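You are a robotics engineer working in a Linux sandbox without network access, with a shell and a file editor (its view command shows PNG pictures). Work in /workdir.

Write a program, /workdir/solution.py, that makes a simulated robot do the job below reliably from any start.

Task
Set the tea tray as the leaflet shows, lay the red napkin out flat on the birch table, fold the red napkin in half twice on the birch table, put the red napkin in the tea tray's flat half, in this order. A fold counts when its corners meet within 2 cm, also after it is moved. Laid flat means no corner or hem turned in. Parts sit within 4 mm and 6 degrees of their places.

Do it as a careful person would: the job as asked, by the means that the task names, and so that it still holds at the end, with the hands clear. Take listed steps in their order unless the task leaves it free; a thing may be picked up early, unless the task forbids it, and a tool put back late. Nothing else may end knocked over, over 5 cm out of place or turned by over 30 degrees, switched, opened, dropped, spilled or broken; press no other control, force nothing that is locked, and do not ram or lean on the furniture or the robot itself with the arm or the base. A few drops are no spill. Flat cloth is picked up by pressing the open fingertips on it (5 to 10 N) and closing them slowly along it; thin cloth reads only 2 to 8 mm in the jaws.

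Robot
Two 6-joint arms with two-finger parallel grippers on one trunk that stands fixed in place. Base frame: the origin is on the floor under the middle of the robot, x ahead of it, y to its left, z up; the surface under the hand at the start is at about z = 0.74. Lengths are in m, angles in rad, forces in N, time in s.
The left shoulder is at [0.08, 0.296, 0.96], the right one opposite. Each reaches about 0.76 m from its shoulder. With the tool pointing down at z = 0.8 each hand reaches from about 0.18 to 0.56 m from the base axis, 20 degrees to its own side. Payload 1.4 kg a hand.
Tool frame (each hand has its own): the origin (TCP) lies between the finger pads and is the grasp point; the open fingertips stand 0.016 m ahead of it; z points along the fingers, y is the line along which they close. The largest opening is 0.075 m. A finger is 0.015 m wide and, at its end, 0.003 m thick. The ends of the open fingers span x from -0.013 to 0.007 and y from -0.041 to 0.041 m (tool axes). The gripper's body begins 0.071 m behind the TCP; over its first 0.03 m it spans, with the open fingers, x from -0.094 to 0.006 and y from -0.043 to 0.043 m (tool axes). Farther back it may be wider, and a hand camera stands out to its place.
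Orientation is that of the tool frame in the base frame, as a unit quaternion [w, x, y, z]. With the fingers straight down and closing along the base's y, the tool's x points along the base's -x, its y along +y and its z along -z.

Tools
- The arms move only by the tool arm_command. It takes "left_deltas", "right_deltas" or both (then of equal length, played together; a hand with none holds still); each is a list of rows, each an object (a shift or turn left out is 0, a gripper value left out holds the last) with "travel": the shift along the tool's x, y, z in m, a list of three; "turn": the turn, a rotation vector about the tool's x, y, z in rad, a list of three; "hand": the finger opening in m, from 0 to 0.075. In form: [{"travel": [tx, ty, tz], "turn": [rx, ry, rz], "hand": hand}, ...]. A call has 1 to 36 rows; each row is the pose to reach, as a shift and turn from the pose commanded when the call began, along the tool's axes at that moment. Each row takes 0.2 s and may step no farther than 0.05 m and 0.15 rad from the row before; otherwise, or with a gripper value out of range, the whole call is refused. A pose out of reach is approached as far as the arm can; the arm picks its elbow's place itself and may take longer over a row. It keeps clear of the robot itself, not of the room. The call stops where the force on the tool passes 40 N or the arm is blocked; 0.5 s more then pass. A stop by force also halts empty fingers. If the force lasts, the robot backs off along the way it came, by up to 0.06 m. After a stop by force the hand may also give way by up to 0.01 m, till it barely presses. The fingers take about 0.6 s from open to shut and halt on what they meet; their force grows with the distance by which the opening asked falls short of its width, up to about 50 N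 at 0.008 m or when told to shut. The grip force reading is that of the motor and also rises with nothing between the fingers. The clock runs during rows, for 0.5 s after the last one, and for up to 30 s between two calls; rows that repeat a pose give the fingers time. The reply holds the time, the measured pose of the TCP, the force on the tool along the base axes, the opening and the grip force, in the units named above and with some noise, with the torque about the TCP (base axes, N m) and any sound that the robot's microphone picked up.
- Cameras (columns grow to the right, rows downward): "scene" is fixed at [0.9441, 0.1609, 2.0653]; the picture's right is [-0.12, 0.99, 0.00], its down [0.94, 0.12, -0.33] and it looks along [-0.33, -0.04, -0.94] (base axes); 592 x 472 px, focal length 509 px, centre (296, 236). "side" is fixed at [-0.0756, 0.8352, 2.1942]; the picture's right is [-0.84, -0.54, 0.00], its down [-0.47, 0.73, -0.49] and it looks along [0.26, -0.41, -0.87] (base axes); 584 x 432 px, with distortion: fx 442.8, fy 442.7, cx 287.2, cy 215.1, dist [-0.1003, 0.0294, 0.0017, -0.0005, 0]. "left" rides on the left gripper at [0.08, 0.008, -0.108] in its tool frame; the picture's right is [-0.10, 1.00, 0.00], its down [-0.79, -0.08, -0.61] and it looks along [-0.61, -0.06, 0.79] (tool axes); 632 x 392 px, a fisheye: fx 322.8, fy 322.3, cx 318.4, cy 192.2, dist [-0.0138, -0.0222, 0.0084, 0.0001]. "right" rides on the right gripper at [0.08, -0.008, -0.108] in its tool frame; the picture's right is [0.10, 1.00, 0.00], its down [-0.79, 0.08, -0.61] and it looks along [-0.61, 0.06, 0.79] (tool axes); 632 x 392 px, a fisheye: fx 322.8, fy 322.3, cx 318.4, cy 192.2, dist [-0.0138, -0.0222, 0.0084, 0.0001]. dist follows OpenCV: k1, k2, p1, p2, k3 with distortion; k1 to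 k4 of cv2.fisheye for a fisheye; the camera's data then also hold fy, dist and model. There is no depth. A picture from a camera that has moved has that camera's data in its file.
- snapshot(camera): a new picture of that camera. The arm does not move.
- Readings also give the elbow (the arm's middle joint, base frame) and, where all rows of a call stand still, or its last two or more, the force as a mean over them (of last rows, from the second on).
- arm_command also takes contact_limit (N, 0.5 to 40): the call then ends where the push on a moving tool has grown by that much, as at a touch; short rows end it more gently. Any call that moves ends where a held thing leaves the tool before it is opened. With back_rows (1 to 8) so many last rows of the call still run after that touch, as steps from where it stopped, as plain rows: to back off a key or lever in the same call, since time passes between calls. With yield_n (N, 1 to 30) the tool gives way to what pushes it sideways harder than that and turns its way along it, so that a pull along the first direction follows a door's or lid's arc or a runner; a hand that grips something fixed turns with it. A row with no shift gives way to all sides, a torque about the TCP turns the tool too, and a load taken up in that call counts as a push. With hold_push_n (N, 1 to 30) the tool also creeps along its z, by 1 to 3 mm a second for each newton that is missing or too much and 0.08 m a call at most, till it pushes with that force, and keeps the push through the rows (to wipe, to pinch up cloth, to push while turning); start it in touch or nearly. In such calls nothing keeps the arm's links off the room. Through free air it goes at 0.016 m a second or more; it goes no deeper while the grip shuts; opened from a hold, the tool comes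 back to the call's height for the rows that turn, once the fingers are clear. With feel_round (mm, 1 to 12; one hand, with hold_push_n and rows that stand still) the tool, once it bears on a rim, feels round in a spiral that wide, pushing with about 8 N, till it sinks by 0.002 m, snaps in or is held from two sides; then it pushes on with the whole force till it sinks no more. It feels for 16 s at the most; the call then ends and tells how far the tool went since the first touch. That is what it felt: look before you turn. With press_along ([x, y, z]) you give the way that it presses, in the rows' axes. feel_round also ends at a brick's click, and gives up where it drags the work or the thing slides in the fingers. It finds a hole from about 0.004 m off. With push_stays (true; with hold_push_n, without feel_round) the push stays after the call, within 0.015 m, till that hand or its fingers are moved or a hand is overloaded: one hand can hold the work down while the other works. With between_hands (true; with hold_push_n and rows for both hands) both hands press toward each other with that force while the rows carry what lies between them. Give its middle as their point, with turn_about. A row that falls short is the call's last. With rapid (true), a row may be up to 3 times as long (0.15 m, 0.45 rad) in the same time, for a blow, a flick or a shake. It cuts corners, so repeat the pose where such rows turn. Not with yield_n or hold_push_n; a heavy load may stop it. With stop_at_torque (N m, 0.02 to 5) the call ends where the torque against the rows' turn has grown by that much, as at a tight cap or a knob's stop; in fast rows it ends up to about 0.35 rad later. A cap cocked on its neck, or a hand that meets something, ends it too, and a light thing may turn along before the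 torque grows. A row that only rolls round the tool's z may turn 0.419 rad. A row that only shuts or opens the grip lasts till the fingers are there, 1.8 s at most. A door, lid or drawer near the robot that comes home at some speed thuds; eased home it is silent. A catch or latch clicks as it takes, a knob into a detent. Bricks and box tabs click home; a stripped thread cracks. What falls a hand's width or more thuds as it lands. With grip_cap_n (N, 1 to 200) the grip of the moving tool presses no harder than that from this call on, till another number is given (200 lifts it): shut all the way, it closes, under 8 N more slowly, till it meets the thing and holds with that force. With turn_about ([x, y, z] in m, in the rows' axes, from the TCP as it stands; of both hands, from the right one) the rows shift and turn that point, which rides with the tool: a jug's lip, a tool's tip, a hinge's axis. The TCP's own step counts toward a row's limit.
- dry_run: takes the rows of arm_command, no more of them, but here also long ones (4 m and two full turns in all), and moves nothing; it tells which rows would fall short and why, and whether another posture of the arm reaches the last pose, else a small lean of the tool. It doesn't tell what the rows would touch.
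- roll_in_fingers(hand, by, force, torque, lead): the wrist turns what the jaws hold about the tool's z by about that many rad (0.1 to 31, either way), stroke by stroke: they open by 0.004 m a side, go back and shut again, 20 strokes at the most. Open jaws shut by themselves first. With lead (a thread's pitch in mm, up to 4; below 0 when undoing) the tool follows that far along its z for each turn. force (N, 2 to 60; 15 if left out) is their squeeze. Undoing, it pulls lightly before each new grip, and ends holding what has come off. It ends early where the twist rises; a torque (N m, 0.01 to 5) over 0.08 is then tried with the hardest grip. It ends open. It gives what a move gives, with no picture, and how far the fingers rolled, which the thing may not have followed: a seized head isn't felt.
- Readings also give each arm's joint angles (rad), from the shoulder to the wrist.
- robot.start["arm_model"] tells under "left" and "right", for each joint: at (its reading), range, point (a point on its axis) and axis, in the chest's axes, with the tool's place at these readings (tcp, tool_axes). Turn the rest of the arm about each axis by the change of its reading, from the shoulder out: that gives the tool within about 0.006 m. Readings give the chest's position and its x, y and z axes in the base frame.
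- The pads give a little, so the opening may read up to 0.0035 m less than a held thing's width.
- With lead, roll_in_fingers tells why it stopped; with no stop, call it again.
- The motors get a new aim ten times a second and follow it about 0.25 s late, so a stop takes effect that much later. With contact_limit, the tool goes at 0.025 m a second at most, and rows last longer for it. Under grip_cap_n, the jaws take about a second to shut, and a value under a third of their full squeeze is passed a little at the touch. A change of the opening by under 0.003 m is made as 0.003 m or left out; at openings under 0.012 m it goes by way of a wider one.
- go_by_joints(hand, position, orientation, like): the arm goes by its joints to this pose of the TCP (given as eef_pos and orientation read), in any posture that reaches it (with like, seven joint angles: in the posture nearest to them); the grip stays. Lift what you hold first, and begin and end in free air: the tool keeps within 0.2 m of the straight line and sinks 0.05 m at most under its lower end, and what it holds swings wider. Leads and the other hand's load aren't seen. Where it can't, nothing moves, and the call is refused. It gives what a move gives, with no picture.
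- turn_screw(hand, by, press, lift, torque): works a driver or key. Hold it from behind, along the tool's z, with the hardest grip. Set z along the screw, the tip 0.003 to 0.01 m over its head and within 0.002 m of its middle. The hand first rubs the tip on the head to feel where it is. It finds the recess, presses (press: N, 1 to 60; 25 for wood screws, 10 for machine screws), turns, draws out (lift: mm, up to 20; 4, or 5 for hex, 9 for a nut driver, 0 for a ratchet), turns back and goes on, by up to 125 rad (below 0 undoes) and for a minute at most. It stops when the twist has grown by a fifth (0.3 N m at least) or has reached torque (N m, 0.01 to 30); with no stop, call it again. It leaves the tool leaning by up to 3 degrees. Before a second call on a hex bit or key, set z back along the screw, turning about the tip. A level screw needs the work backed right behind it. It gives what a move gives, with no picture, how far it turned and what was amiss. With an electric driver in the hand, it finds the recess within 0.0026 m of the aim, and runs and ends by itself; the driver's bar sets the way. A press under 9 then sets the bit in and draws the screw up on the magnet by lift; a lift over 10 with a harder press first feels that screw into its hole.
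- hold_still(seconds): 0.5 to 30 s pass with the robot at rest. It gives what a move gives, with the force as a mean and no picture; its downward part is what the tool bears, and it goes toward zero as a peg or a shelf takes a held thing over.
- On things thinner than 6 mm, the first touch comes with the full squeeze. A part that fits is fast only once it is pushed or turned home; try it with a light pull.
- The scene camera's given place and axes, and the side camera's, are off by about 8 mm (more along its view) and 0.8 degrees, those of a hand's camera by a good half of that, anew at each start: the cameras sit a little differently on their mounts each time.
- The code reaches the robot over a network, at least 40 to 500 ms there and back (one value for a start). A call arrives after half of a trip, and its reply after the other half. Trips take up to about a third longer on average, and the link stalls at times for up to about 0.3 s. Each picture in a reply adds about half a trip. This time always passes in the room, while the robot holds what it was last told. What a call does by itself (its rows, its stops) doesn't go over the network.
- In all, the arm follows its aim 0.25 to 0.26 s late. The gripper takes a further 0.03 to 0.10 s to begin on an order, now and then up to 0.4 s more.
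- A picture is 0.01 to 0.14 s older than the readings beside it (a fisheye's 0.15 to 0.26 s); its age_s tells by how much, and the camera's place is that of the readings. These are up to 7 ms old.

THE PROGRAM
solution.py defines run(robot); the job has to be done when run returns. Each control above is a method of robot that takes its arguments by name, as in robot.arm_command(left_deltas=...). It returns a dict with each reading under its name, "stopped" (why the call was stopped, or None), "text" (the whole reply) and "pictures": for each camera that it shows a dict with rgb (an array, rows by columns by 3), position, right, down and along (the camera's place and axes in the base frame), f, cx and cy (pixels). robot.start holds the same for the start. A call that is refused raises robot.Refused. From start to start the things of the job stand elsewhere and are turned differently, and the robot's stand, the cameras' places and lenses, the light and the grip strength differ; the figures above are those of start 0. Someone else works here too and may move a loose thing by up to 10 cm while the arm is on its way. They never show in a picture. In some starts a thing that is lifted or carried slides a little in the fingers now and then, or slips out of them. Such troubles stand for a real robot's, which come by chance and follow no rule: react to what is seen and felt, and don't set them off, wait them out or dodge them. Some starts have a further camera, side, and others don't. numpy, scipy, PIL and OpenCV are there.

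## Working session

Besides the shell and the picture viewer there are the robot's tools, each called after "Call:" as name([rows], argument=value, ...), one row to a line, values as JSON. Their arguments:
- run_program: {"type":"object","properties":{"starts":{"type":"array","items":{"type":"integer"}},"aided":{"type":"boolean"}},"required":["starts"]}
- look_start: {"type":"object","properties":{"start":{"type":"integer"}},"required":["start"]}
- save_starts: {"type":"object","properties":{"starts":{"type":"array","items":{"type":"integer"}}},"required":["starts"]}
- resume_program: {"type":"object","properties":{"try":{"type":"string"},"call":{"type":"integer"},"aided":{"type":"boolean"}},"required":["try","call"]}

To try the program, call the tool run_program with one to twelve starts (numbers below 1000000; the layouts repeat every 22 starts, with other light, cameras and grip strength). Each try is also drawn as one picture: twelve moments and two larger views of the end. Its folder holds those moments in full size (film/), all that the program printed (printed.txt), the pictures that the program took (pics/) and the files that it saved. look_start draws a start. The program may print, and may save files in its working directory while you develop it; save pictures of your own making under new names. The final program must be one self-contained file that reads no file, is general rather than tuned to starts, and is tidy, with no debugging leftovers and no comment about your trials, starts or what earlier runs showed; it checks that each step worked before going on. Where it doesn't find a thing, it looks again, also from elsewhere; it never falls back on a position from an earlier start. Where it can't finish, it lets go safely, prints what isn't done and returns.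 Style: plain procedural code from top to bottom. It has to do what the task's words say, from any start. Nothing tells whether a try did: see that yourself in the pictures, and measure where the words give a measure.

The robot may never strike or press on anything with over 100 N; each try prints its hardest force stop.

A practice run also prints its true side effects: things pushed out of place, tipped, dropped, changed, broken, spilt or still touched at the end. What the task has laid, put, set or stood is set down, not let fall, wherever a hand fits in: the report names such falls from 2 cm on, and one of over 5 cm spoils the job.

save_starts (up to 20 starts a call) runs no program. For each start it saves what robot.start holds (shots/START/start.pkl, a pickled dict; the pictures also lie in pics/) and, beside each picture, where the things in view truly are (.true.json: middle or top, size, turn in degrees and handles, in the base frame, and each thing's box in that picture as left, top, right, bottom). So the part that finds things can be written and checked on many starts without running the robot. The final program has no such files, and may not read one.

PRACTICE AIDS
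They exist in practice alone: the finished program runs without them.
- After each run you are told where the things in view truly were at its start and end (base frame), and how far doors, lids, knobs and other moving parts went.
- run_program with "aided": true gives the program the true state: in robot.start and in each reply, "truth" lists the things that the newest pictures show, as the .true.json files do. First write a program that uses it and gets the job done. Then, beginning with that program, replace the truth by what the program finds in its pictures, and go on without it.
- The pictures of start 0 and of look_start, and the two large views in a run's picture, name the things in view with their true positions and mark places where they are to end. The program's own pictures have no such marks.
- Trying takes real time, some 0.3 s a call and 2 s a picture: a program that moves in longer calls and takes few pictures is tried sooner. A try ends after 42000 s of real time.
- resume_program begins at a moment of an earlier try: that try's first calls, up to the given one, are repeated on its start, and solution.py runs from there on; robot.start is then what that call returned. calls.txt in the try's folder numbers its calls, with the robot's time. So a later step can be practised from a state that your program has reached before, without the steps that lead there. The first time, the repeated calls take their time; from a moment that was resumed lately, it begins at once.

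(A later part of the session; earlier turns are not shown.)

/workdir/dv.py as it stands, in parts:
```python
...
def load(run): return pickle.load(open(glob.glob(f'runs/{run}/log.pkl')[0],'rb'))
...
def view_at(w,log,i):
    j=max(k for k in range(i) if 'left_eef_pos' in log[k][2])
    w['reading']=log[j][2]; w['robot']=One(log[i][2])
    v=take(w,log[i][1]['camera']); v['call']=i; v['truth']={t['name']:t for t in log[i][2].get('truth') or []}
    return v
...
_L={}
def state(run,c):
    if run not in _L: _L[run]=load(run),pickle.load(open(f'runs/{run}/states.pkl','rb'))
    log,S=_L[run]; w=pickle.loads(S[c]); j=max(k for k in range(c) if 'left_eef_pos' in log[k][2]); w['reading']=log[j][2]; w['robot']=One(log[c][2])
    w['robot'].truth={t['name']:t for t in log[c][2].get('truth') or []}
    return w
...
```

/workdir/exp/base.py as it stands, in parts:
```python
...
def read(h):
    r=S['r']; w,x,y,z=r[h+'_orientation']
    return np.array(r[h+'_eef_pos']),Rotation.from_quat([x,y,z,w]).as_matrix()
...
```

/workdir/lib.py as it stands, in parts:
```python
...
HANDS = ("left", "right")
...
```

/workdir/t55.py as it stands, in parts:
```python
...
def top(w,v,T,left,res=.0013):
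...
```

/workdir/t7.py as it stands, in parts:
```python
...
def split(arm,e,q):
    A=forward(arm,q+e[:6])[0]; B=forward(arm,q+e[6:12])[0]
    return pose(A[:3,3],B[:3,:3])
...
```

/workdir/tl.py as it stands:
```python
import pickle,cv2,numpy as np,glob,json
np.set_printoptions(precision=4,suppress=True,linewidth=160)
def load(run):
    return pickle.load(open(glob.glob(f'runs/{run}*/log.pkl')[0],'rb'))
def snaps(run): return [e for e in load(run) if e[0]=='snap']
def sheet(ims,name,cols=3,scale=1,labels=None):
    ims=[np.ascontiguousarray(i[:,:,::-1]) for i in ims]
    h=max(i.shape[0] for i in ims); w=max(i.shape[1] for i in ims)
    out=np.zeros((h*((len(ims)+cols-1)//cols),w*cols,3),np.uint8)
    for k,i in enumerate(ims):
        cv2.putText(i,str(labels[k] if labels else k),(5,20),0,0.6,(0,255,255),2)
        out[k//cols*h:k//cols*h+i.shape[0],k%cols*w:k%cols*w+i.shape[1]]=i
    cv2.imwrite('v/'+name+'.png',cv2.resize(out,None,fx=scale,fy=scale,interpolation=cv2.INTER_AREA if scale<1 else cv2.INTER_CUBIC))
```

View /workdir/v/a.png

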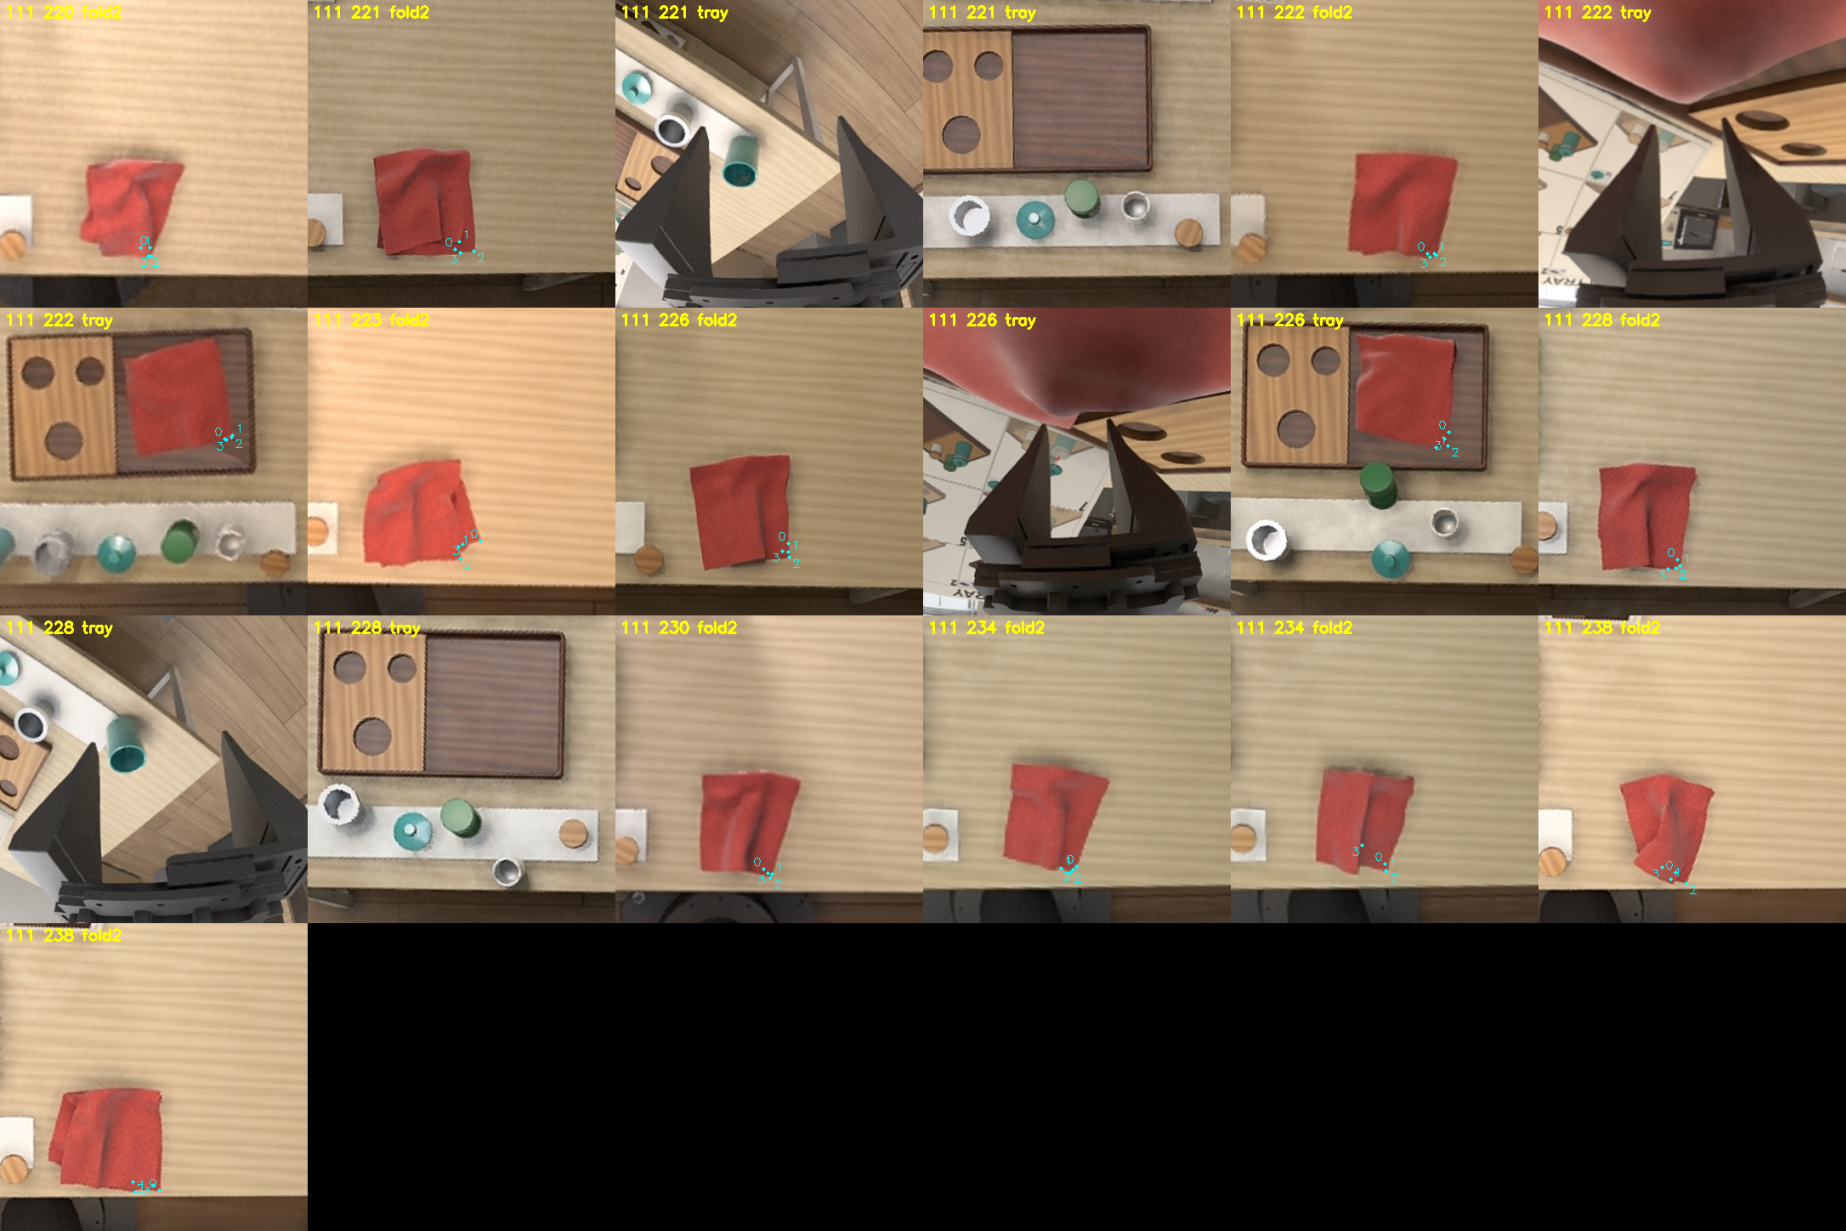

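```bash
cd /workdir && cat > t65.py <<'EOF'
# t65.py RUN_startK[:n],.. tag : the hand pictures (hang, laid) before the n-th SHOT tag, and the top view
from dv import *
import sys,dv
exec(open('t55.py').read().split('for d in')[0].split('ims=[];L=[]')[1])
ims=[];L=[]
for spec in sys.argv[1].split(','):
    run,n=(spec.split(':')+['0'])[:2]; log=load(run)
    shots=[(int(l.split()[1]),l.split()[2]) for l in open(f'runs/{run}/dbg.txt') if l.startswith('SHOT')]
    k=[i for i,s in enumerate(shots) if s[1]==sys.argv[2]][int(n)]
    for c,tag in shots[k-int(sys.argv[3]):k+1]:
        w=state(run,c)
        while c<len(log) and log[c][0]=='snapshot':
            v=view_at(w,log,c); c+=1
            if v['name'] in HANDS: im=cv2.resize(np.uint8(255*(v['rgb'][:,120:512]/255)**.75),(362,362),interpolation=cv2.INTER_AREA)
            else: im=top(w,v,v['truth'],-.03)
            ims.append(im); L.append(f'{run[9:]} {tag} {v["name"]}')
            if v['name'] not in HANDS: break
    dv._L.clear()
sheet(ims,'a',int(sys.argv[4]),float(sys.argv[5]),L)
EOF
python3 t65.py 111_start226,111_start232,111_start236,111_start238,111_start224,111_start234 fold1 3 6 0.8; for s in 226 232 236 238 224 234; do echo == $s; grep -B14 -m1 "^FOLD1" runs/111_start$s/dbg.txt | grep -v "CHECKPOINT\|SHOT\|  look" | sed "s/array//g; s/  */ /g; s/[(')]//g" | cut -c1-150; done
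```

```text
== 226
 fold 1.29 {l: [-88, 30, -132, 39], r: [-268, 0, 30, 35]}
 cloth shift left [-0. -2.] 0.98 0.95
 cloth shift right [-0. -0.] 0.98 0.98
 above {l: [-1.5, 0.3, 9.8], r: [-0.6, -0.3, 9.3]}
 press {l: [-0.8, 0.5, -1.8], 5.6, -0.5, r: [-0.9, -1.1, -0.7], 7.9, 0.5}
 press {l: [-1.3, 0.2, -3.2], 11.9, -0.5, r: [-1.2, -0.6, -1.9], 10.4, 0.6}
 press {l: [-0.7, 0.1, -3.7], 13.5, -0.5, r: [-1.3, -0.2, -2.2], 12.5, 0.8}
 pinch {l: 0.0024, [ 4.8, -4.6, -0.6], r: 0.0021, [ 2.8, -0.8, -0.9]}
 taut 1 [295. 282. 270.]
FOLD1 10:312 20:320 21:9 30:7 31:306 32:315 [157. 318. 151. 316.] 4 0.509
== 232
 fold 0.87 {l: [-89, 10, -135, 40], r: [-269, 10, 27, 38]}
 cloth shift left [-0. -2.] 0.99 0.98
 cloth shift right [-0. 2.] 0.99 0.97
 above {l: [ 1.2, -0.4, 12.7], r: [ 0.3, 0.4, 10.6]}
 press {l: [-2.3, 1.6, -2.3], 8.7, -0.3, r: [-1.8, -0.6, -0.2], 7.1, 0.3}
 press {l: [-2. , 1.7, -3.6], 14.1, -0.6, r: [-2. , -0.4, -0.7], 11.1, 0.7}
 press {l: [-0.9, 1.8, -3.4], 13.4, -0.7, r: [-1.8, -0.3, -0.6], 10.2, 1.1}
 pinch {l: 0.002, [ 0.2, 2. , -1.1], r: 0.0019, [ 3. , -1.3, -1.9]}
 taut 2 [313. 294. 274.]
FOLD1 10:310 20:316 21:29 30:9 31:309 32:313 [141. 309. 125. 325.] 11 0.434
== 236
 fold 1.17 {l: [-85, 10, -147, 35], r: [-265, 10, 33, 38]}
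 cloth shift left [-2. -2.] 0.99 0.98
 cloth shift right [-0. 2.] 0.99 0.98
 above {l: [ 0.2, 0.2, 11.6], r: [ 0.5, 0.4, 12.3]}
 press {l: [-1.6, 0.6, -1.1], 6.4, -0.5, r: [-1.9, -0.7, -0.7], 8.7, 0.6}
 press {l: [-1.4, 1.2, -2. ], 12.5, -0.7, r: [-2.4, -0.1, -1. ], 12.7, 1.1}
 press {l: [-1.3, 1.1, -2.2], 12.3, -0.9, r: [-1.8, -1.1, -1.2], 14.1, 1.2}
 pinch {l: 0.002, [ 2.6, -1.5, -1.5], r: 0.0022, [ 4.8, -0.8, -1.8]}
 taut 1 [289. 268. 270.]
FOLD1 10:312 20:311 21:5 30:52 31:311 32:311 [159. 309. 107. 309.] 16 0.433
== 238
 fold 0.61 {l: [-85, 10, -158, 54], r: [-265, 10, 12, 38]}
 cloth shift left [-6. -2.] 1.0 0.97
 cloth shift right [4. 2.] 1.0 0.97
 above {l: [ 1.3, -0.8, 12.1], r: [-0.3, -0.2, 11.2]}
 press {l: [-1.1, 1.2, -0.4], 10.0, -0.2, r: [-0.8, -2. , 0.9], 9.7, 0.3}
 press {l: [-1.5, 1.1, -1. ], 12.5, -0.2, r: [-1. , -1.2, 0.7], 13.2, 0.8}
 press {l: [-1.2, 1.2, -1.3], 13.0, -0.4, r: [-1. , -0.8, 0.9], 11.1, 0.8}
 pinch {l: 0.0021, [ 2.4, 0.6, -1.2], r: 0.002, [ 2.4, -0.9, -1.6]}
 taut 1 [299. 286. 272.]
FOLD1 10:313 20:321 21:17 30:4 31:309 32:317 [134. 314. 160. 308.] 10 0.469
== 224
 fold 1.32 {l: [-87, 30, -132, 39], r: [-267, 0, 30, 35]}
 cloth shift left [-0. -2.] 0.98 0.91
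 cloth shift right [2. 2.] 0.99 0.98
 above {l: [ 0.3, -1.2, 12.5], r: [-0.3, 1.7, 11. ]}
 press {l: [-1.3, 0.9, -1.2], 8.9, -0.0, r: [-2. , 0.5, -1.5], 7.1, 0.4}
 press {l: [ 0.8, -1.3, -2.5], 13.4, -0.0, r: [-2.1, 0.5, -2.6], 12.8, 0.6}
 press {l: [ 0.8, -1.3, -2.4], 13.0, -0.1, r: [-0.7, 0.1, -2.7], 12.7, 0.7}
 pinch {l: 0.0022, [ 4.3, -6.1, -1. ], r: 0.002, [ 3.9, -2.4, -1.3]}
 taut 1 [291. 278. 266.]
FOLD1 10:315 20:331 21:21 30:72 31:295 32:307 [155. 302. 150. 321.] 26 0.508
== 234
 fold 1.45 {l: [-85, 10, -132, 39], r: [-265, 10, 30, 36]}
 cloth shift left [-4. -2.] 0.99 0.98
 cloth shift right [2. 2.] 1.0 0.97
 above {l: [ 0.3, 0.3, 10.3], r: [-0.2, -1.1, 11.1]}
 press {l: [-1.8, 0. , -2. ], 4.9, -0.3, r: [-0.2, -0.1, -0.6], 6.8, 0.5}
 press {l: [-2. , 0.4, -3.3], 11.0, -0.3, r: [-0.6, -0.7, -1.5], 9.6, 0.4}
 press {l: [-1.8, 0.6, -3.3], 11.6, -0.7, r: [-0.6, -0.6, -1.7], 11.6, 0.4}
 pinch {l: 0.002, [ 2. , -0.6, -1.3], r: 0.002, [-1.1, -4. , -1.1]}
 taut 2 [310. 293. 272.]
FOLD1 10:310 20:310 21:3 30:45 31:280 32:280 [155. 308. 153. 316.] 3 0.499
```

View /workdir/v/a.png

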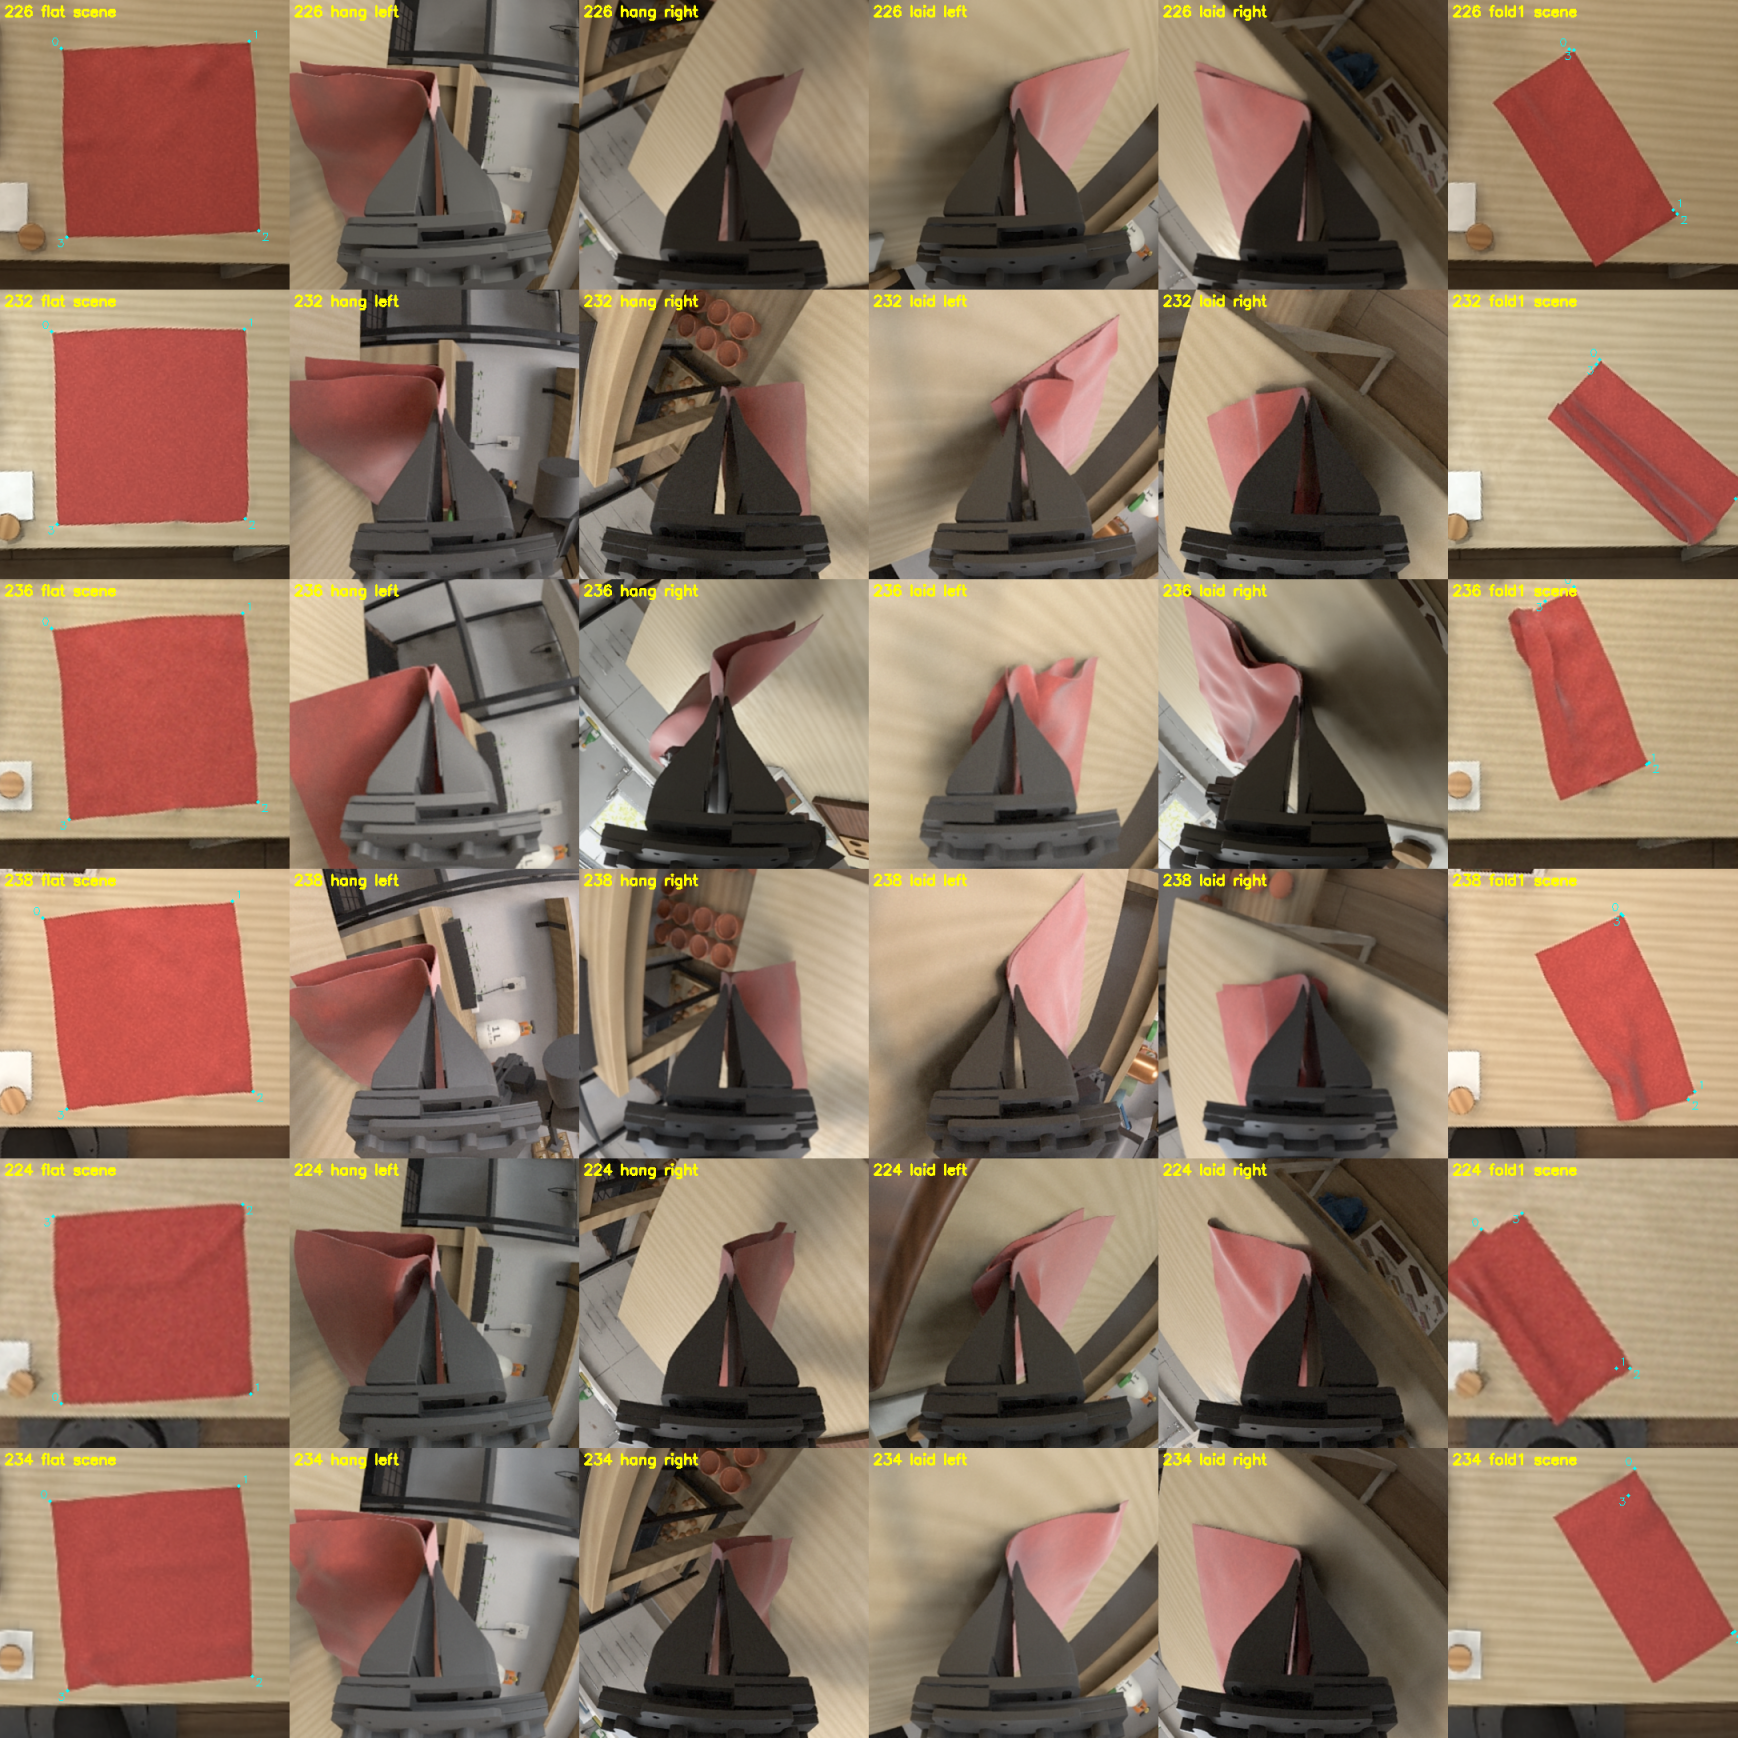

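```bash
cd /workdir && cat dv.py | head -60; sed -n 1,281p src/a_base.py
```

```text
import pickle,cv2,numpy as np,glob,json
from lib import *
from tl import sheet
np.set_printoptions(precision=4,suppress=True,linewidth=170)
def load(run): return pickle.load(open(glob.glob(f'runs/{run}/log.pkl')[0],'rb'))
def world(run,tag):
    return pickle.load(open(f'runs/{run}/w_{tag}.pkl','rb'))
class One:
    def __init__(s,r): s.r=r; s.log=[]
    def snapshot(s,camera): return s.r
def view_at(w,log,i):
    j=max(k for k in range(i) if 'left_eef_pos' in log[k][2])
    w['reading']=log[j][2]; w['robot']=One(log[i][2])
    v=take(w,log[i][1]['camera']); v['call']=i; v['truth']={t['name']:t for t in log[i][2].get('truth') or []}
    return v
def views(w,log,names=None):
    return [view_at(w,log,i) for i,e in enumerate(log) if e[0]=='snapshot' and (names is None or e[1]['camera'] in names)]
def draw(view,outline,good=None,scale=2,camera=None,im=None,color=None):
    if im is None: im=cv2.resize(np.clip(view['rgb'],0,255).astype(np.uint8),None,fx=scale,fy=scale,interpolation=cv2.INTER_CUBIC)
    px=project(view,outline[:,:3],camera)
    for k,p in enumerate(px):
        if abs(p).max()<3000:
            c=color or ((0,255,0) if good is None or good[k] else (255,0,255))
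            cv2.circle(im,tuple(np.round(((p+.5)*scale-.5)*16).astype(int)),16,c,-1,cv2.LINE_AA,4)
    return im
def alltruth(log):
    T={}
    for e in log:
        for t in e[2].get('truth') or []: T.setdefault(t['name'],t)
    return T
import io,contextlib
def quiet(f,*a,**k):
    o=io.StringIO()
    with contextlib.redirect_stdout(o): r=f(*a,**k)
    return r,o.getvalue()
_L={}
def state(run,c):
    if run not in _L: _L[run]=load(run),pickle.load(open(f'runs/{run}/states.pkl','rb'))
    log,S=_L[run]; w=pickle.loads(S[c]); j=max(k for k in range(c) if 'left_eef_pos' in log[k][2]); w['reading']=log[j][2]; w['robot']=One(log[c][2])
    w['robot'].truth={t['name']:t for t in log[c][2].get('truth') or []}
    return w
def calls(run):
    if run not in _L: _L[run]=load(run),pickle.load(open(f'runs/{run}/states.pkl','rb'))
    return sorted(_L[run][1])
def overlay(w,v,name,frame=None,size=200,scale=2):
    f=w['parts'][name] if frame is None else frame
    o=part_outline(name,f,v['pose'][:3,3]); o=o[~hidden(o[:,:3],v['pose'][:3,3],drums_of({name:f}))]
    vv=dict(v,rgb=255*(v['rgb']/255)**.7); im=draw(vv,o,scale=scale,color=(255,0,255))
    c=project(v,apply(f,UP*height(name)/2))
    return cv2.getRectSubPix(im,(int(size*scale),int(size*scale)),tuple(float(a) for a in c*scale))
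"""Set the tea tray, lay the napkin flat, fold it twice and put it in the tray.

Poses are 4 x 4 matrices in the base frame; lengths are in metres and angles in radians.
The dict `w` holds all that the program knows about the robot and the room.
"""
import cv2
import numpy as np
from scipy.optimize import least_squares
from scipy.spatial.distance import cdist
from scipy.spatial.transform import Rotation

HANDS = ("left", "right")
JOINTS = [0, 1, 3, 4, 5, 6]            # the readings list a seventh joint, which is rigid
TABLE_Z = 0.74
OPEN = 0.075
TIP = 0.016                            # the fingertips stand this far ahead of the TCP
UP = np.array([0.0, 0.0, 1.0])
DEG = np.pi / 180


# ---------------------------------------------------------------- geometry

def unit(v):
    v = np.asarray(v, float)
    return v / np.maximum(np.linalg.norm(v, axis=-1, keepdims=True), 1e-12)


def rot(v):
    """Rotation matrix of a rotation vector."""
    x, y, z = v
    angle = np.sqrt(x * x + y * y + z * z) + 1e-12
    k = np.array([[0, -z, y], [z, 0, -x], [-y, x, 0]]) / angle
    return np.eye(3) + np.sin(angle) * k + (1 - np.cos(angle)) * k @ k


def rotvec(matrix):
    return Rotation.from_matrix(matrix).as_rotvec()


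def pose(position=(0, 0, 0), turn=np.eye(3)):
    matrix = np.eye(4)
    matrix[:3, :3], matrix[:3, 3] = turn, position
    return matrix


def small_motion(x):
    return pose(x[:3], rot(x[3:6]))


def on_table(place):
    """Pose of a thing that lies on the table at (x, y, yaw)."""
    return pose((place[0], place[1], TABLE_Z), rot((0, 0, place[2])))


def inverse(matrix):
    return pose(-matrix[:3, :3].T @ matrix[:3, 3], matrix[:3, :3].T)


def apply(matrix, points):
    return np.asarray(points, float) @ matrix[:3, :3].T + matrix[:3, 3]


def shifted(matrix, by):
    return pose(matrix[:3, 3] + by, matrix[:3, :3])


def tool(azimuth, lean):
    """Tool axes: level fingers that point down, leaned by `lean` toward `azimuth`."""
    return rot((0, 0, azimuth)) @ rot((0, -lean, 0)) @ np.diag([-1.0, 1.0, -1.0])


def between(a, b, share):
    turn = rot(share * rotvec(b[:3, :3] @ a[:3, :3].T))
    return pose(a[:3, 3] + share * (b[:3, 3] - a[:3, 3]), turn @ a[:3, :3])


def apart(a, b):
    """Distance and angle between two poses."""
    return np.linalg.norm(a[:3, 3] - b[:3, 3]), np.linalg.norm(rotvec(a[:3, :3] @ b[:3, :3].T))


# ---------------------------------------------------------------- the arms' kinematics

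def forward(arm, q):
    """Tool pose and the joints' places for joint angles q."""
    turn, shift, places = np.eye(3), np.zeros(3), []
    for point, axis, angle in zip(arm["points"], arm["axes"], q - arm["at"]):
        places.append(turn @ point + shift)
        step = rot(turn @ axis * angle)
        turn, shift = step @ turn, step @ (shift - places[-1]) + places[-1]
    return pose(shift, turn) @ arm["tool"], np.array(places)


def make_arm(start, hand):
    """Link lengths and joint directions, from the model that the robot gives of itself."""
    model, chest = start["arm_model"][hand], np.array(start["chest position"])
    arm = {"points": np.array(model["point"])[JOINTS] + chest, "axes": unit(np.array(model["axis"])[JOINTS]),
           "at": np.array(model["at"])[JOINTS], "range": np.array(model["range"])[JOINTS],
           "tool": pose(model["tcp"] + chest, Rotation.from_matrix(np.transpose(model["tool_axes"])).as_matrix())}
    square = np.array([0, 0, np.pi / 2, 0, np.pi / 2, 0])
    tip, places = forward(arm, square)
    axes = [rotvec(forward(arm, square + step)[0][:3, :3] @ tip[:3, :3].T) for step in np.eye(6)]
    wrist = np.array([places[4, 0], places[0, 1], places[5, 2]])
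    fore = places[3] - places[2]
    arm.update(base=places[0], shoulder=places[1] - places[0], upper=places[2, 2] - places[1, 2],
               fore=np.hypot(fore[0], fore[2]), crank=np.arctan2(fore[2], fore[0]), link=wrist[0] - places[3, 0],
               wrist=apply(inverse(tip), wrist), signs=np.sign([axes[0][2], axes[4][2], axes[5][0]]))
    return arm


def solve_joints(arm, target):
    """Joint angles for a tool pose, or for each of many. Out of reach, the elbow's bend comes out below zero."""
    wrist = np.moveaxis(target[..., :3, :3] @ arm["wrist"] + target[..., :3, 3] - arm["base"], -1, 0)
    swing = np.arctan2(wrist[1], wrist[0])
    x, y, z = np.moveaxis(target[..., :3, 1:3], (-2, -1), (0, 1))
    x, y = np.cos(swing) * x + np.sin(swing) * y, np.cos(swing) * y - np.sin(swing) * x
    pitch, yaw = np.arctan2(-z[1], x[1]), np.arcsin(np.clip(y[1], -1, 1))
    roll = np.arctan2(np.sin(pitch) * x[0] + np.cos(pitch) * z[0],
                      np.cos(yaw) * y[0] - np.sin(yaw) * (np.cos(pitch) * x[0] - np.sin(pitch) * z[0]))
    out = np.hypot(wrist[0], wrist[1]) - arm["shoulder"][0] - arm["link"] * np.cos(pitch)
    high = wrist[2] - arm["shoulder"][2] + arm["link"] * np.sin(pitch)
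    cosine = (out ** 2 + high ** 2 - arm["upper"] ** 2 - arm["fore"] ** 2) / (2 * arm["upper"] * arm["fore"])
    bend = np.arccos(np.clip(cosine, -1, 1))
    lift = np.arctan2(out, high) - np.arctan2(arm["fore"] * np.sin(bend), arm["upper"] + arm["fore"] * np.cos(bend))
    elbow = bend + arm["crank"]
    return np.stack([arm["signs"][0] * swing, lift, elbow - np.maximum(cosine - 1, 0), pitch - lift - elbow + np.pi / 2,
                     np.pi / 2 + arm["signs"][1] * yaw, arm["signs"][2] * roll], -1)


# Per arm: joint offsets (6), sag of the three lifting joints (3), the base's seat (6), the camera's seat (6).
ARM_SIGMA = np.r_[[0.05] * 6, [0.04] * 3, [0.006] * 3, [0.012] * 3, 0.0035, 0.0035, 0.006, [0.006] * 3]


def base_seat(arm, errors):
    return pose(arm["base"]) @ small_motion(errors[9:15]) @ pose(-arm["base"])


def correction(arm, errors, q):
    """The motion that takes the tool from where it is read to where it is."""
    read, places = forward(arm, q)
    levers = np.linalg.norm(apply(read, (-0.04, 0, -0.15))[:2] - places[1:4, :2], axis=1) - (0.3, 0.3, 0.06)
    offsets = errors[:6] + np.r_[0, errors[6:9] * levers * 3, 0, 0]
    return base_seat(arm, errors) @ forward(arm, q + offsets)[0] @ inverse(read)


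def best_correction(w, hand, q):
    """The same, with what the hand's last picture added."""
    return w["local"][hand] @ correction(w["arms"][hand], w["errors"][hand], q)


def as_read(w, hand, target):
    """The pose that the arm will read when its tool truly is at `target`."""
    read = target
    for _ in range(3):
        read = inverse(best_correction(w, hand, solve_joints(w["arms"][hand], read))) @ target
    return read


def joint_room(w, hand, target):
    """How far the arm is from being stretched out and its joints from their ends (below 0: out of reach)."""
    arm, errors = w["arms"][hand], w["errors"][hand]
    q = solve_joints(arm, inverse(base_seat(arm, errors)) @ target)
    bend = q[..., 2] - arm["crank"] - max(errors[2], 0)
    ends = np.minimum(q - errors[:6] - arm["range"][:, 0], arm["range"][:, 1] - q + errors[:6]).min(-1)
    return np.minimum(ends, 0.98 - np.cos(np.maximum(bend, 0)) + np.minimum(bend, 0))


def joints_now(w, hand):
    return np.array(w["reading"][hand + "_joint angles"])[JOINTS]


def read_pose(w, hand):
    s, x, y, z = w["reading"][hand + "_orientation"]
    return pose(w["reading"][hand + "_eef_pos"], Rotation.from_quat([x, y, z, s]).as_matrix())


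def hand_pose(w, hand):
    return best_correction(w, hand, joints_now(w, hand)) @ read_pose(w, hand)


def opening(w, hand):
    return w["reading"][hand + "_width"]


# ---------------------------------------------------------------- moving

def play(w, paths, grips=None, **options):
    """Run rows of tool poses, one list per hand; `grips` holds an opening, or one per row. True if all ran."""
    count = max(len(path) for path in paths.values())
    for first in range(0, count, 36):
        rows = {}
        for hand, path in paths.items():
            rows[hand + "_deltas"] = []
            origin = inverse(w["commanded"][hand])
            for index in range(first, min(first + 36, count)):
                w["commanded"][hand] = as_read(w, hand, path[min(index, len(path) - 1)])
                step = origin @ w["commanded"][hand]
                row = {"travel": step[:3, 3].tolist(), "turn": rotvec(step[:3, :3]).tolist()}
                if grips and hand in grips:
                    row["hand"] = float(np.clip(np.broadcast_to(grips[hand], count)[index], 0, OPEN))
                rows[hand + "_deltas"].append(row)
        w["reading"] = w["robot"].arm_command(**rows, **options)
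        cut_short = bool(w["reading"]["stopped"]) or "out of reach" in w["reading"]["text"]
        if cut_short or "hold_push_n" in options:
            for hand in paths:
                w["commanded"][hand] = read_pose(w, hand)
        if cut_short:
            return False
    return True


def aim(w, hand):
    """Where the tool has been told to be."""
    commanded = w["commanded"][hand]
    return best_correction(w, hand, solve_joints(w["arms"][hand], commanded)) @ commanded


def rows_along(routes, speed):
    """Rows that lead each hand through its list of poses, in step, with a soft start and end."""
    legs = [max(max(apart(a, b)[0] / speed, apart(a, b)[1] / min(0.6, 5 * speed)) for a, b in pairs) + 1e-6
            for pairs in zip(*[zip(route, route[1:]) for route in routes.values()])]
    marks = np.r_[0, np.cumsum(legs)]
    count = int(np.ceil(marks[-1] / 0.2))
    pace = np.r_[0.5, np.ones(count - 1), 0.5] if count > 1 else np.ones(1)
    steps = np.interp(np.cumsum(pace) / pace.sum() * marks[-1], marks, np.arange(len(marks)))
    legs = np.minimum(steps.astype(int), len(legs) - 1)
    return {hand: [between(route[leg], route[leg + 1], step - leg) for step, leg in zip(steps, legs)]
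            for hand, route in routes.items()}


def move_hands(w, routes, speed=0.2, grips=None, rest=0, **options):
    """Move one or both hands through their lists of poses."""
    paths = rows_along({hand: [aim(w, hand)] + list(route) for hand, route in routes.items()}, speed)
    return play(w, {hand: path + path[-1:] * rest for hand, path in paths.items()}, grips, **options)


def move(w, hand, *route, speed=0.2, grip=None, rest=0, **options):
    return move_hands(w, {hand: route}, speed, None if grip is None else {hand: grip}, rest, **options)


def come_to_rest(w):
    """Wait till the soft joints have stopped creeping."""
    for _ in range(5):
        before = [read_pose(w, hand) for hand in HANDS]
        w["reading"] = w["robot"].hold_still(seconds=0.5)
        if max(apart(a, read_pose(w, hand))[0] for a, hand in zip(before, HANDS)) < 0.0003:
            break


def sink_to(w, hand, target, **options):
    """Go down to a pose and rest there. Friction leaves the joints off their aim, by the same amount after each
    such descent, so from here on the reading is taken for the aim."""
    done = move(w, hand, target, speed=0.04, **options)
    come_to_rest(w)
    w["commanded"][hand] = read_pose(w, hand)
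    print("    sunk", np.round((hand_pose(w, hand)[:3, 3] - target[:3, 3]) * 1000, 1))  #DBG
    return done


def come_down(w, hand, target, grip=None):
    """Reach a pose in free air from above, with every joint coming from the same side as the last time."""
    aside = 0.008 * unit(np.cross(UP, target[:3, 3] - w["arms"][hand]["base"]))
    move(w, hand, shifted(target, 0.012 * UP + aside), shifted(target, 0.012 * UP), speed=0.06, grip=grip)
    return sink_to(w, hand, target)


def set_grip(w, hand, width, rows=2, **options):
    return play(w, {hand: [aim(w, hand)] * rows}, {hand: width}, **options)


def make_world(robot):
    w = {"robot": robot, "reading": robot.start, "arms": {hand: make_arm(robot.start, hand) for hand in HANDS},
         "errors": {hand: np.zeros(len(ARM_SIGMA)) for hand in HANDS},
         "local": {hand: np.eye(4) for hand in HANDS}, "parts": {}, "set": [], "held": {},
         "chance": np.random.default_rng(0),
         "fixed": [name for name in robot.start["pictures"] if name not in HANDS]}
    w["errors"].update({name: np.zeros(6) for name in w["fixed"]})
    w["commanded"] = {hand: read_pose(w, hand) for hand in HANDS}
    w["mounts"] = {hand: inverse(read_pose(w, hand)) @ stated_pose(robot.start["pictures"][hand]) for hand in HANDS}
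    return w
```

```bash
cd /workdir && cat > t66.py <<'EOF'
# t66.py RUN : every call that was stopped / out of reach, with the last SHOT tag before it
from dv import *
import sys,re
for d in sorted(glob.glob(f'runs/{sys.argv[1]}*')):
    run=d[5:]; log=load(run)
    shots=[(int(l.split()[1]),l.split()[2]) for l in open(d+'/dbg.txt') if l.startswith('SHOT')]
    out=[]
    for i,(name,a,r) in enumerate(log):
        if name=='arm_command' and (r.get('stopped') or 'out of reach' in r['text']):
            prev=[s for s in shots if s[0]<=i][-1:]; nxt=[s for s in shots if s[0]>i][:1]
            n=max(len(v) for k,v in a.items() if k.endswith('deltas'))
            if 'left the tool' in str(r.get('stopped')) and n==1: continue
            t=r.get('stopped') or re.search(r'[^\n]*out of reach[^\n]*',r['text']).group(0)
            out.append(f"   {i} n{n} {prev and prev[0][1]}>{nxt and nxt[0][1]} {t[:int(sys.argv[2]) if len(sys.argv)>2 else 150]}")
    print(run,len(out)); print('\n'.join(o for o in out if 'flat>flat' not in o))
EOF
python3 t66.py 111 170
```

```text
111_start220 1
   619 n4 flat>hang stopped in row 4 (right hand): the held thing left the tool; the commanded pose is now the measured one
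111_start221 7
   324 n5 fold1>ridge right hand out of reach, approached as far as the arm can: row 4 (row 4: joint 4 at its end (1 is at the shoulder); short by 0.013 m and 0.0 rad)
111_start222 0

111_start223 3
   293 n5 laid>fold1 left hand out of reach, approached as far as the arm can: row 1 (row 1: joint 6 at its end (1 is at the shoulder); short by 0.005 m and 0.017 rad)
   295 n6 laid>fold1 left hand out of reach, approached as far as the arm can: row 3 (row 3: joint 6 at its end (1 is at the shoulder); short by 0.012 m and 0.017 rad)
   346 n6 laid>fold2 left hand out of reach, approached as far as the arm can: row 4 (row 4: joint 4 at its end (1 is at the shoulder); short by 0.011 m and 0.0 rad)
111_start224 1
   570 n20 hang>laid left hand out of reach, approached as far as the arm can: row 18 (row 18: joint 6 at its end (1 is at the shoulder); short by 0.013 m and 0.017 rad)
111_start226 0

111_start228 1
   279 n5 fold1>ridge right hand out of reach, approached as far as the arm can: row 3 (row 3: joint 4 at its end (1 is at the shoulder); short by 0.007 m and 0.0 rad)
111_start230 5
   106 n17 flat>hang right hand out of reach, approached as far as the arm can: row 6 (row 6: the arm would meet the other arm; short by 0.022 m and 0.0 rad)
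   230 n6 laid>fold2 left hand out of reach, approached as far as the arm can: row 5 (row 5: joint 4 at its end (1 is at the shoulder); short by 0.007 m and 0.0 rad)
   420 n18 flat>hang right hand out of reach, approached as far as the arm can: row 3 (row 3: the arm would meet the other arm; short by 0.015 m and 0.017 rad)
111_start232 1
   700 n2 laid>flat left hand out of reach, approached as far as the arm can: row 1 (row 1: the arm can't take that pose from this posture; short by 0.0 m and 0.087 rad)
111_start234 37
   248 n2 laid>flat left hand out of reach, approached as far as the arm can: row 1 (row 1: the arm can't take that pose from this posture; short by 0.0 m and 0.07 rad)
   372 n6 laid>fold2 left hand out of reach, approached as far as the arm can: row 3 (row 3: joint 4 at its end (1 is at the shoulder); short by 0.013 m and 0.0 rad)
   375 n28 laid>fold2 left hand out of reach, approached as far as the arm can: row 4 (row 4: joint 4 at its end (1 is at the shoulder); short by 0.021 m and 0.052 rad)
   377 n4 laid>fold2 left hand out of reach, approached as far as the arm can: row 1 (row 1: joint 4 at its end (1 is at the shoulder); short by 0.007 m and 0.0 rad)
   379 n25 laid>fold2 left hand out of reach, approached as far as the arm can: row 6 (row 6: joint 4 at its end (1 is at the shoulder); short by 0.012 m and 0.035 rad)
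   380 n4 laid>fold2 left hand out of reach, approached as far as the arm can: row 2 (row 2: joint 4 at its end (1 is at the shoulder); short by 0.015 m and 0.0 rad)
   381 n4 laid>fold2 right hand out of reach, approached as far as the arm can: row 4 (row 4: joint 4 at its end (1 is at the shoulder); short by 0.006 m and 0.0 rad)
   382 n20 laid>fold2 left hand out of reach, approached as far as the arm can: row 7 (row 7: joint 4 at its end (1 is at the shoulder); short by 0.011 m and 0.035 rad)
   383 n6 laid>fold2 left hand out of reach, approached as far as the arm can: row 1 (row 1: joint 4 at its end (1 is at the shoulder); short by 0.006 m and 0.0 rad)
   384 n6 laid>fold2 right hand out of reach, approached as far as the arm can: row 3 (row 3: joint 4 at its end (1 is at the shoulder); short by 0.009 m and 0.0 rad)
   486 n2 laid>flat left hand out of reach, approached as far as the arm can: row 1 (row 1: the arm can't take that pose from this posture; short by 0.0 m and 0.157 rad)
   756 n6 laid>fold2 left hand out of reach, approached as far as the arm can: row 3 (row 3: joint 4 at its end (1 is at the shoulder); short by 0.011 m and 0.0 rad)
   758 n27 laid>fold2 left hand out of reach, approached as far as the arm can: row 4 (row 4: the arm can't take that pose from this posture; short by 0.023 m and 0.052 rad)
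   760 n4 laid>fold2 left hand out of reach, approached as far as the arm can: row 1 (row 1: the arm can't take that pose from this posture; short by 0.007 m and 0.0 rad)
   856 n20 hang>laid left hand out of reach, approached as far as the arm can: row 18 (row 18: joint 6 at its end (1 is at the shoulder); short by 0.007 m and 0.0 rad)
   949 n2 laid>flat left hand out of reach, approached as far as the arm can: row 1 (row 1: the arm can't take that pose from this posture; short by 0.0 m and 0.052 rad)
   1063 n22 fold1>flat right hand out of reach, approached as far as the arm can: row 20 (row 20: the arm would meet the other arm; short by 0.012 m and 0.0 rad)
   1064 n4 fold1>flat left hand out of reach, approached as far as the arm can: row 4 (row 4: the arm would meet the other arm; short by 0.005 m and 0.0 rad)
   1065 n4 fold1>flat right hand out of reach, approached as far as the arm can: row 1 (row 1: the arm would meet the other arm; short by 0.006 m and 0.0 rad)
   1066 n7 fold1>flat left hand out of reach, approached as far as the arm can: row 1 (row 1: the arm would meet the other arm; short by 0.017 m and 0.0 rad)
   1067 n6 fold1>flat right hand out of reach, approached as far as the arm can: row 4 (row 4: the arm would meet the other arm; short by 0.019 m and 0.0 rad)
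   1070 n7 fold1>flat left hand out of reach, approached as far as the arm can: row 3 (row 3: the arm would meet the other arm; short by 0.018 m and 0.017 rad)
   1071 n6 fold1>flat right hand out of reach, approached as far as the arm can: row 2 (row 2: the arm would meet the other arm; short by 0.015 m and 0.0 rad)
   1072 n6 fold1>flat left hand out of reach, approached as far as the arm can: row 3 (row 3: the arm would meet the other arm; short by 0.01 m and 0.0 rad)
   1073 n6 fold1>flat right hand out of reach, approached as far as the arm can: row 6 (row 6: the arm is stretched; short by 0.006 m and 0.0 rad)
   1074 n6 fold1>flat left hand out of reach, approached as far as the arm can: row 1 (row 1: the arm would meet the other arm; short by 0.006 m and 0.0 rad)
   1075 n7 fold1>flat right hand out of reach, approached as far as the arm can: row 3 (row 3: the arm would meet the other arm; short by 0.015 m and 0.0 rad)
   1100 n21 flat>hang right hand out of reach, approached as far as the arm can: row 20 (row 20: the arm would meet the other arm; short by 0.006 m and 0.0 rad)
   1102 n4 flat>hang right hand out of reach, approached as far as the arm can: row 2 (row 2: the arm is stretched; short by 0.006 m and 0.0 rad)
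   1103 n7 flat>hang left hand out of reach, approached as far as the arm can: row 1 (row 1: the arm would meet the other arm; short by 0.015 m and 0.0 rad)
   1104 n10 flat>hang right hand out of reach, approached as far as the arm can: row 5 (row 5: the arm would meet the other arm; short by 0.013 m and 0.035 rad)
   1196 n2 laid>flat left hand out of reach, approached as far as the arm can: row 1 (row 1: the arm can't take that pose from this posture; short by 0.0 m and 0.052 rad)
   1252 n2 laid>flat left hand out of reach, approached as far as the arm can: row 1 (row 1: the arm can't take that pose from this posture; short by 0.0 m and 0.07 rad)
   1357 n2 laid>flat left hand out of reach, approached as far as the arm can: row 1 (row 1: the arm can't take that pose from this posture; short by 0.0 m and 0.07 rad)
   1469 n2 laid>flat left hand out of reach, approached as far as the arm can: row 1 (row 1: the arm can't take that pose from this posture; short by 0.0 m and 0.07 rad)
   1581 n2 laid>flat left hand out of reach, approached as far as the arm can: row 1 (row 1: the arm can't take that pose from this posture; short by 0.0 m and 0.07 rad)
   1701 n2 laid>[] left hand out of reach, approached as far as the arm can: row 1 (row 1: the arm can't take that pose from this posture; short by 0.0 m and 0.052 rad)
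111_start236 1
   283 n20 hang>laid left hand out of reach, approached as far as the arm can: row 18 (row 18: joint 6 at its end (1 is at the shoulder); short by 0.011 m and 0.017 rad)
111_start238 3
   114 n2 laid>flat right hand out of reach, approached as far as the arm can: row 1 (row 1: the arm can't take that pose from this posture; short by 0.0 m and 0.087 rad)
   568 n6 laid>fold1 left hand out of reach, approached as far as the arm can: row 5 (row 5: joint 6 at its end (1 is at the shoulder); short by 0.011 m and 0.017 rad)
   620 n6 laid>fold2 left hand out of reach, approached as far as the arm can: row 4 (row 4: joint 4 at its end (1 is at the shoulder); short by 0.006 m and 0.0 rad)
```

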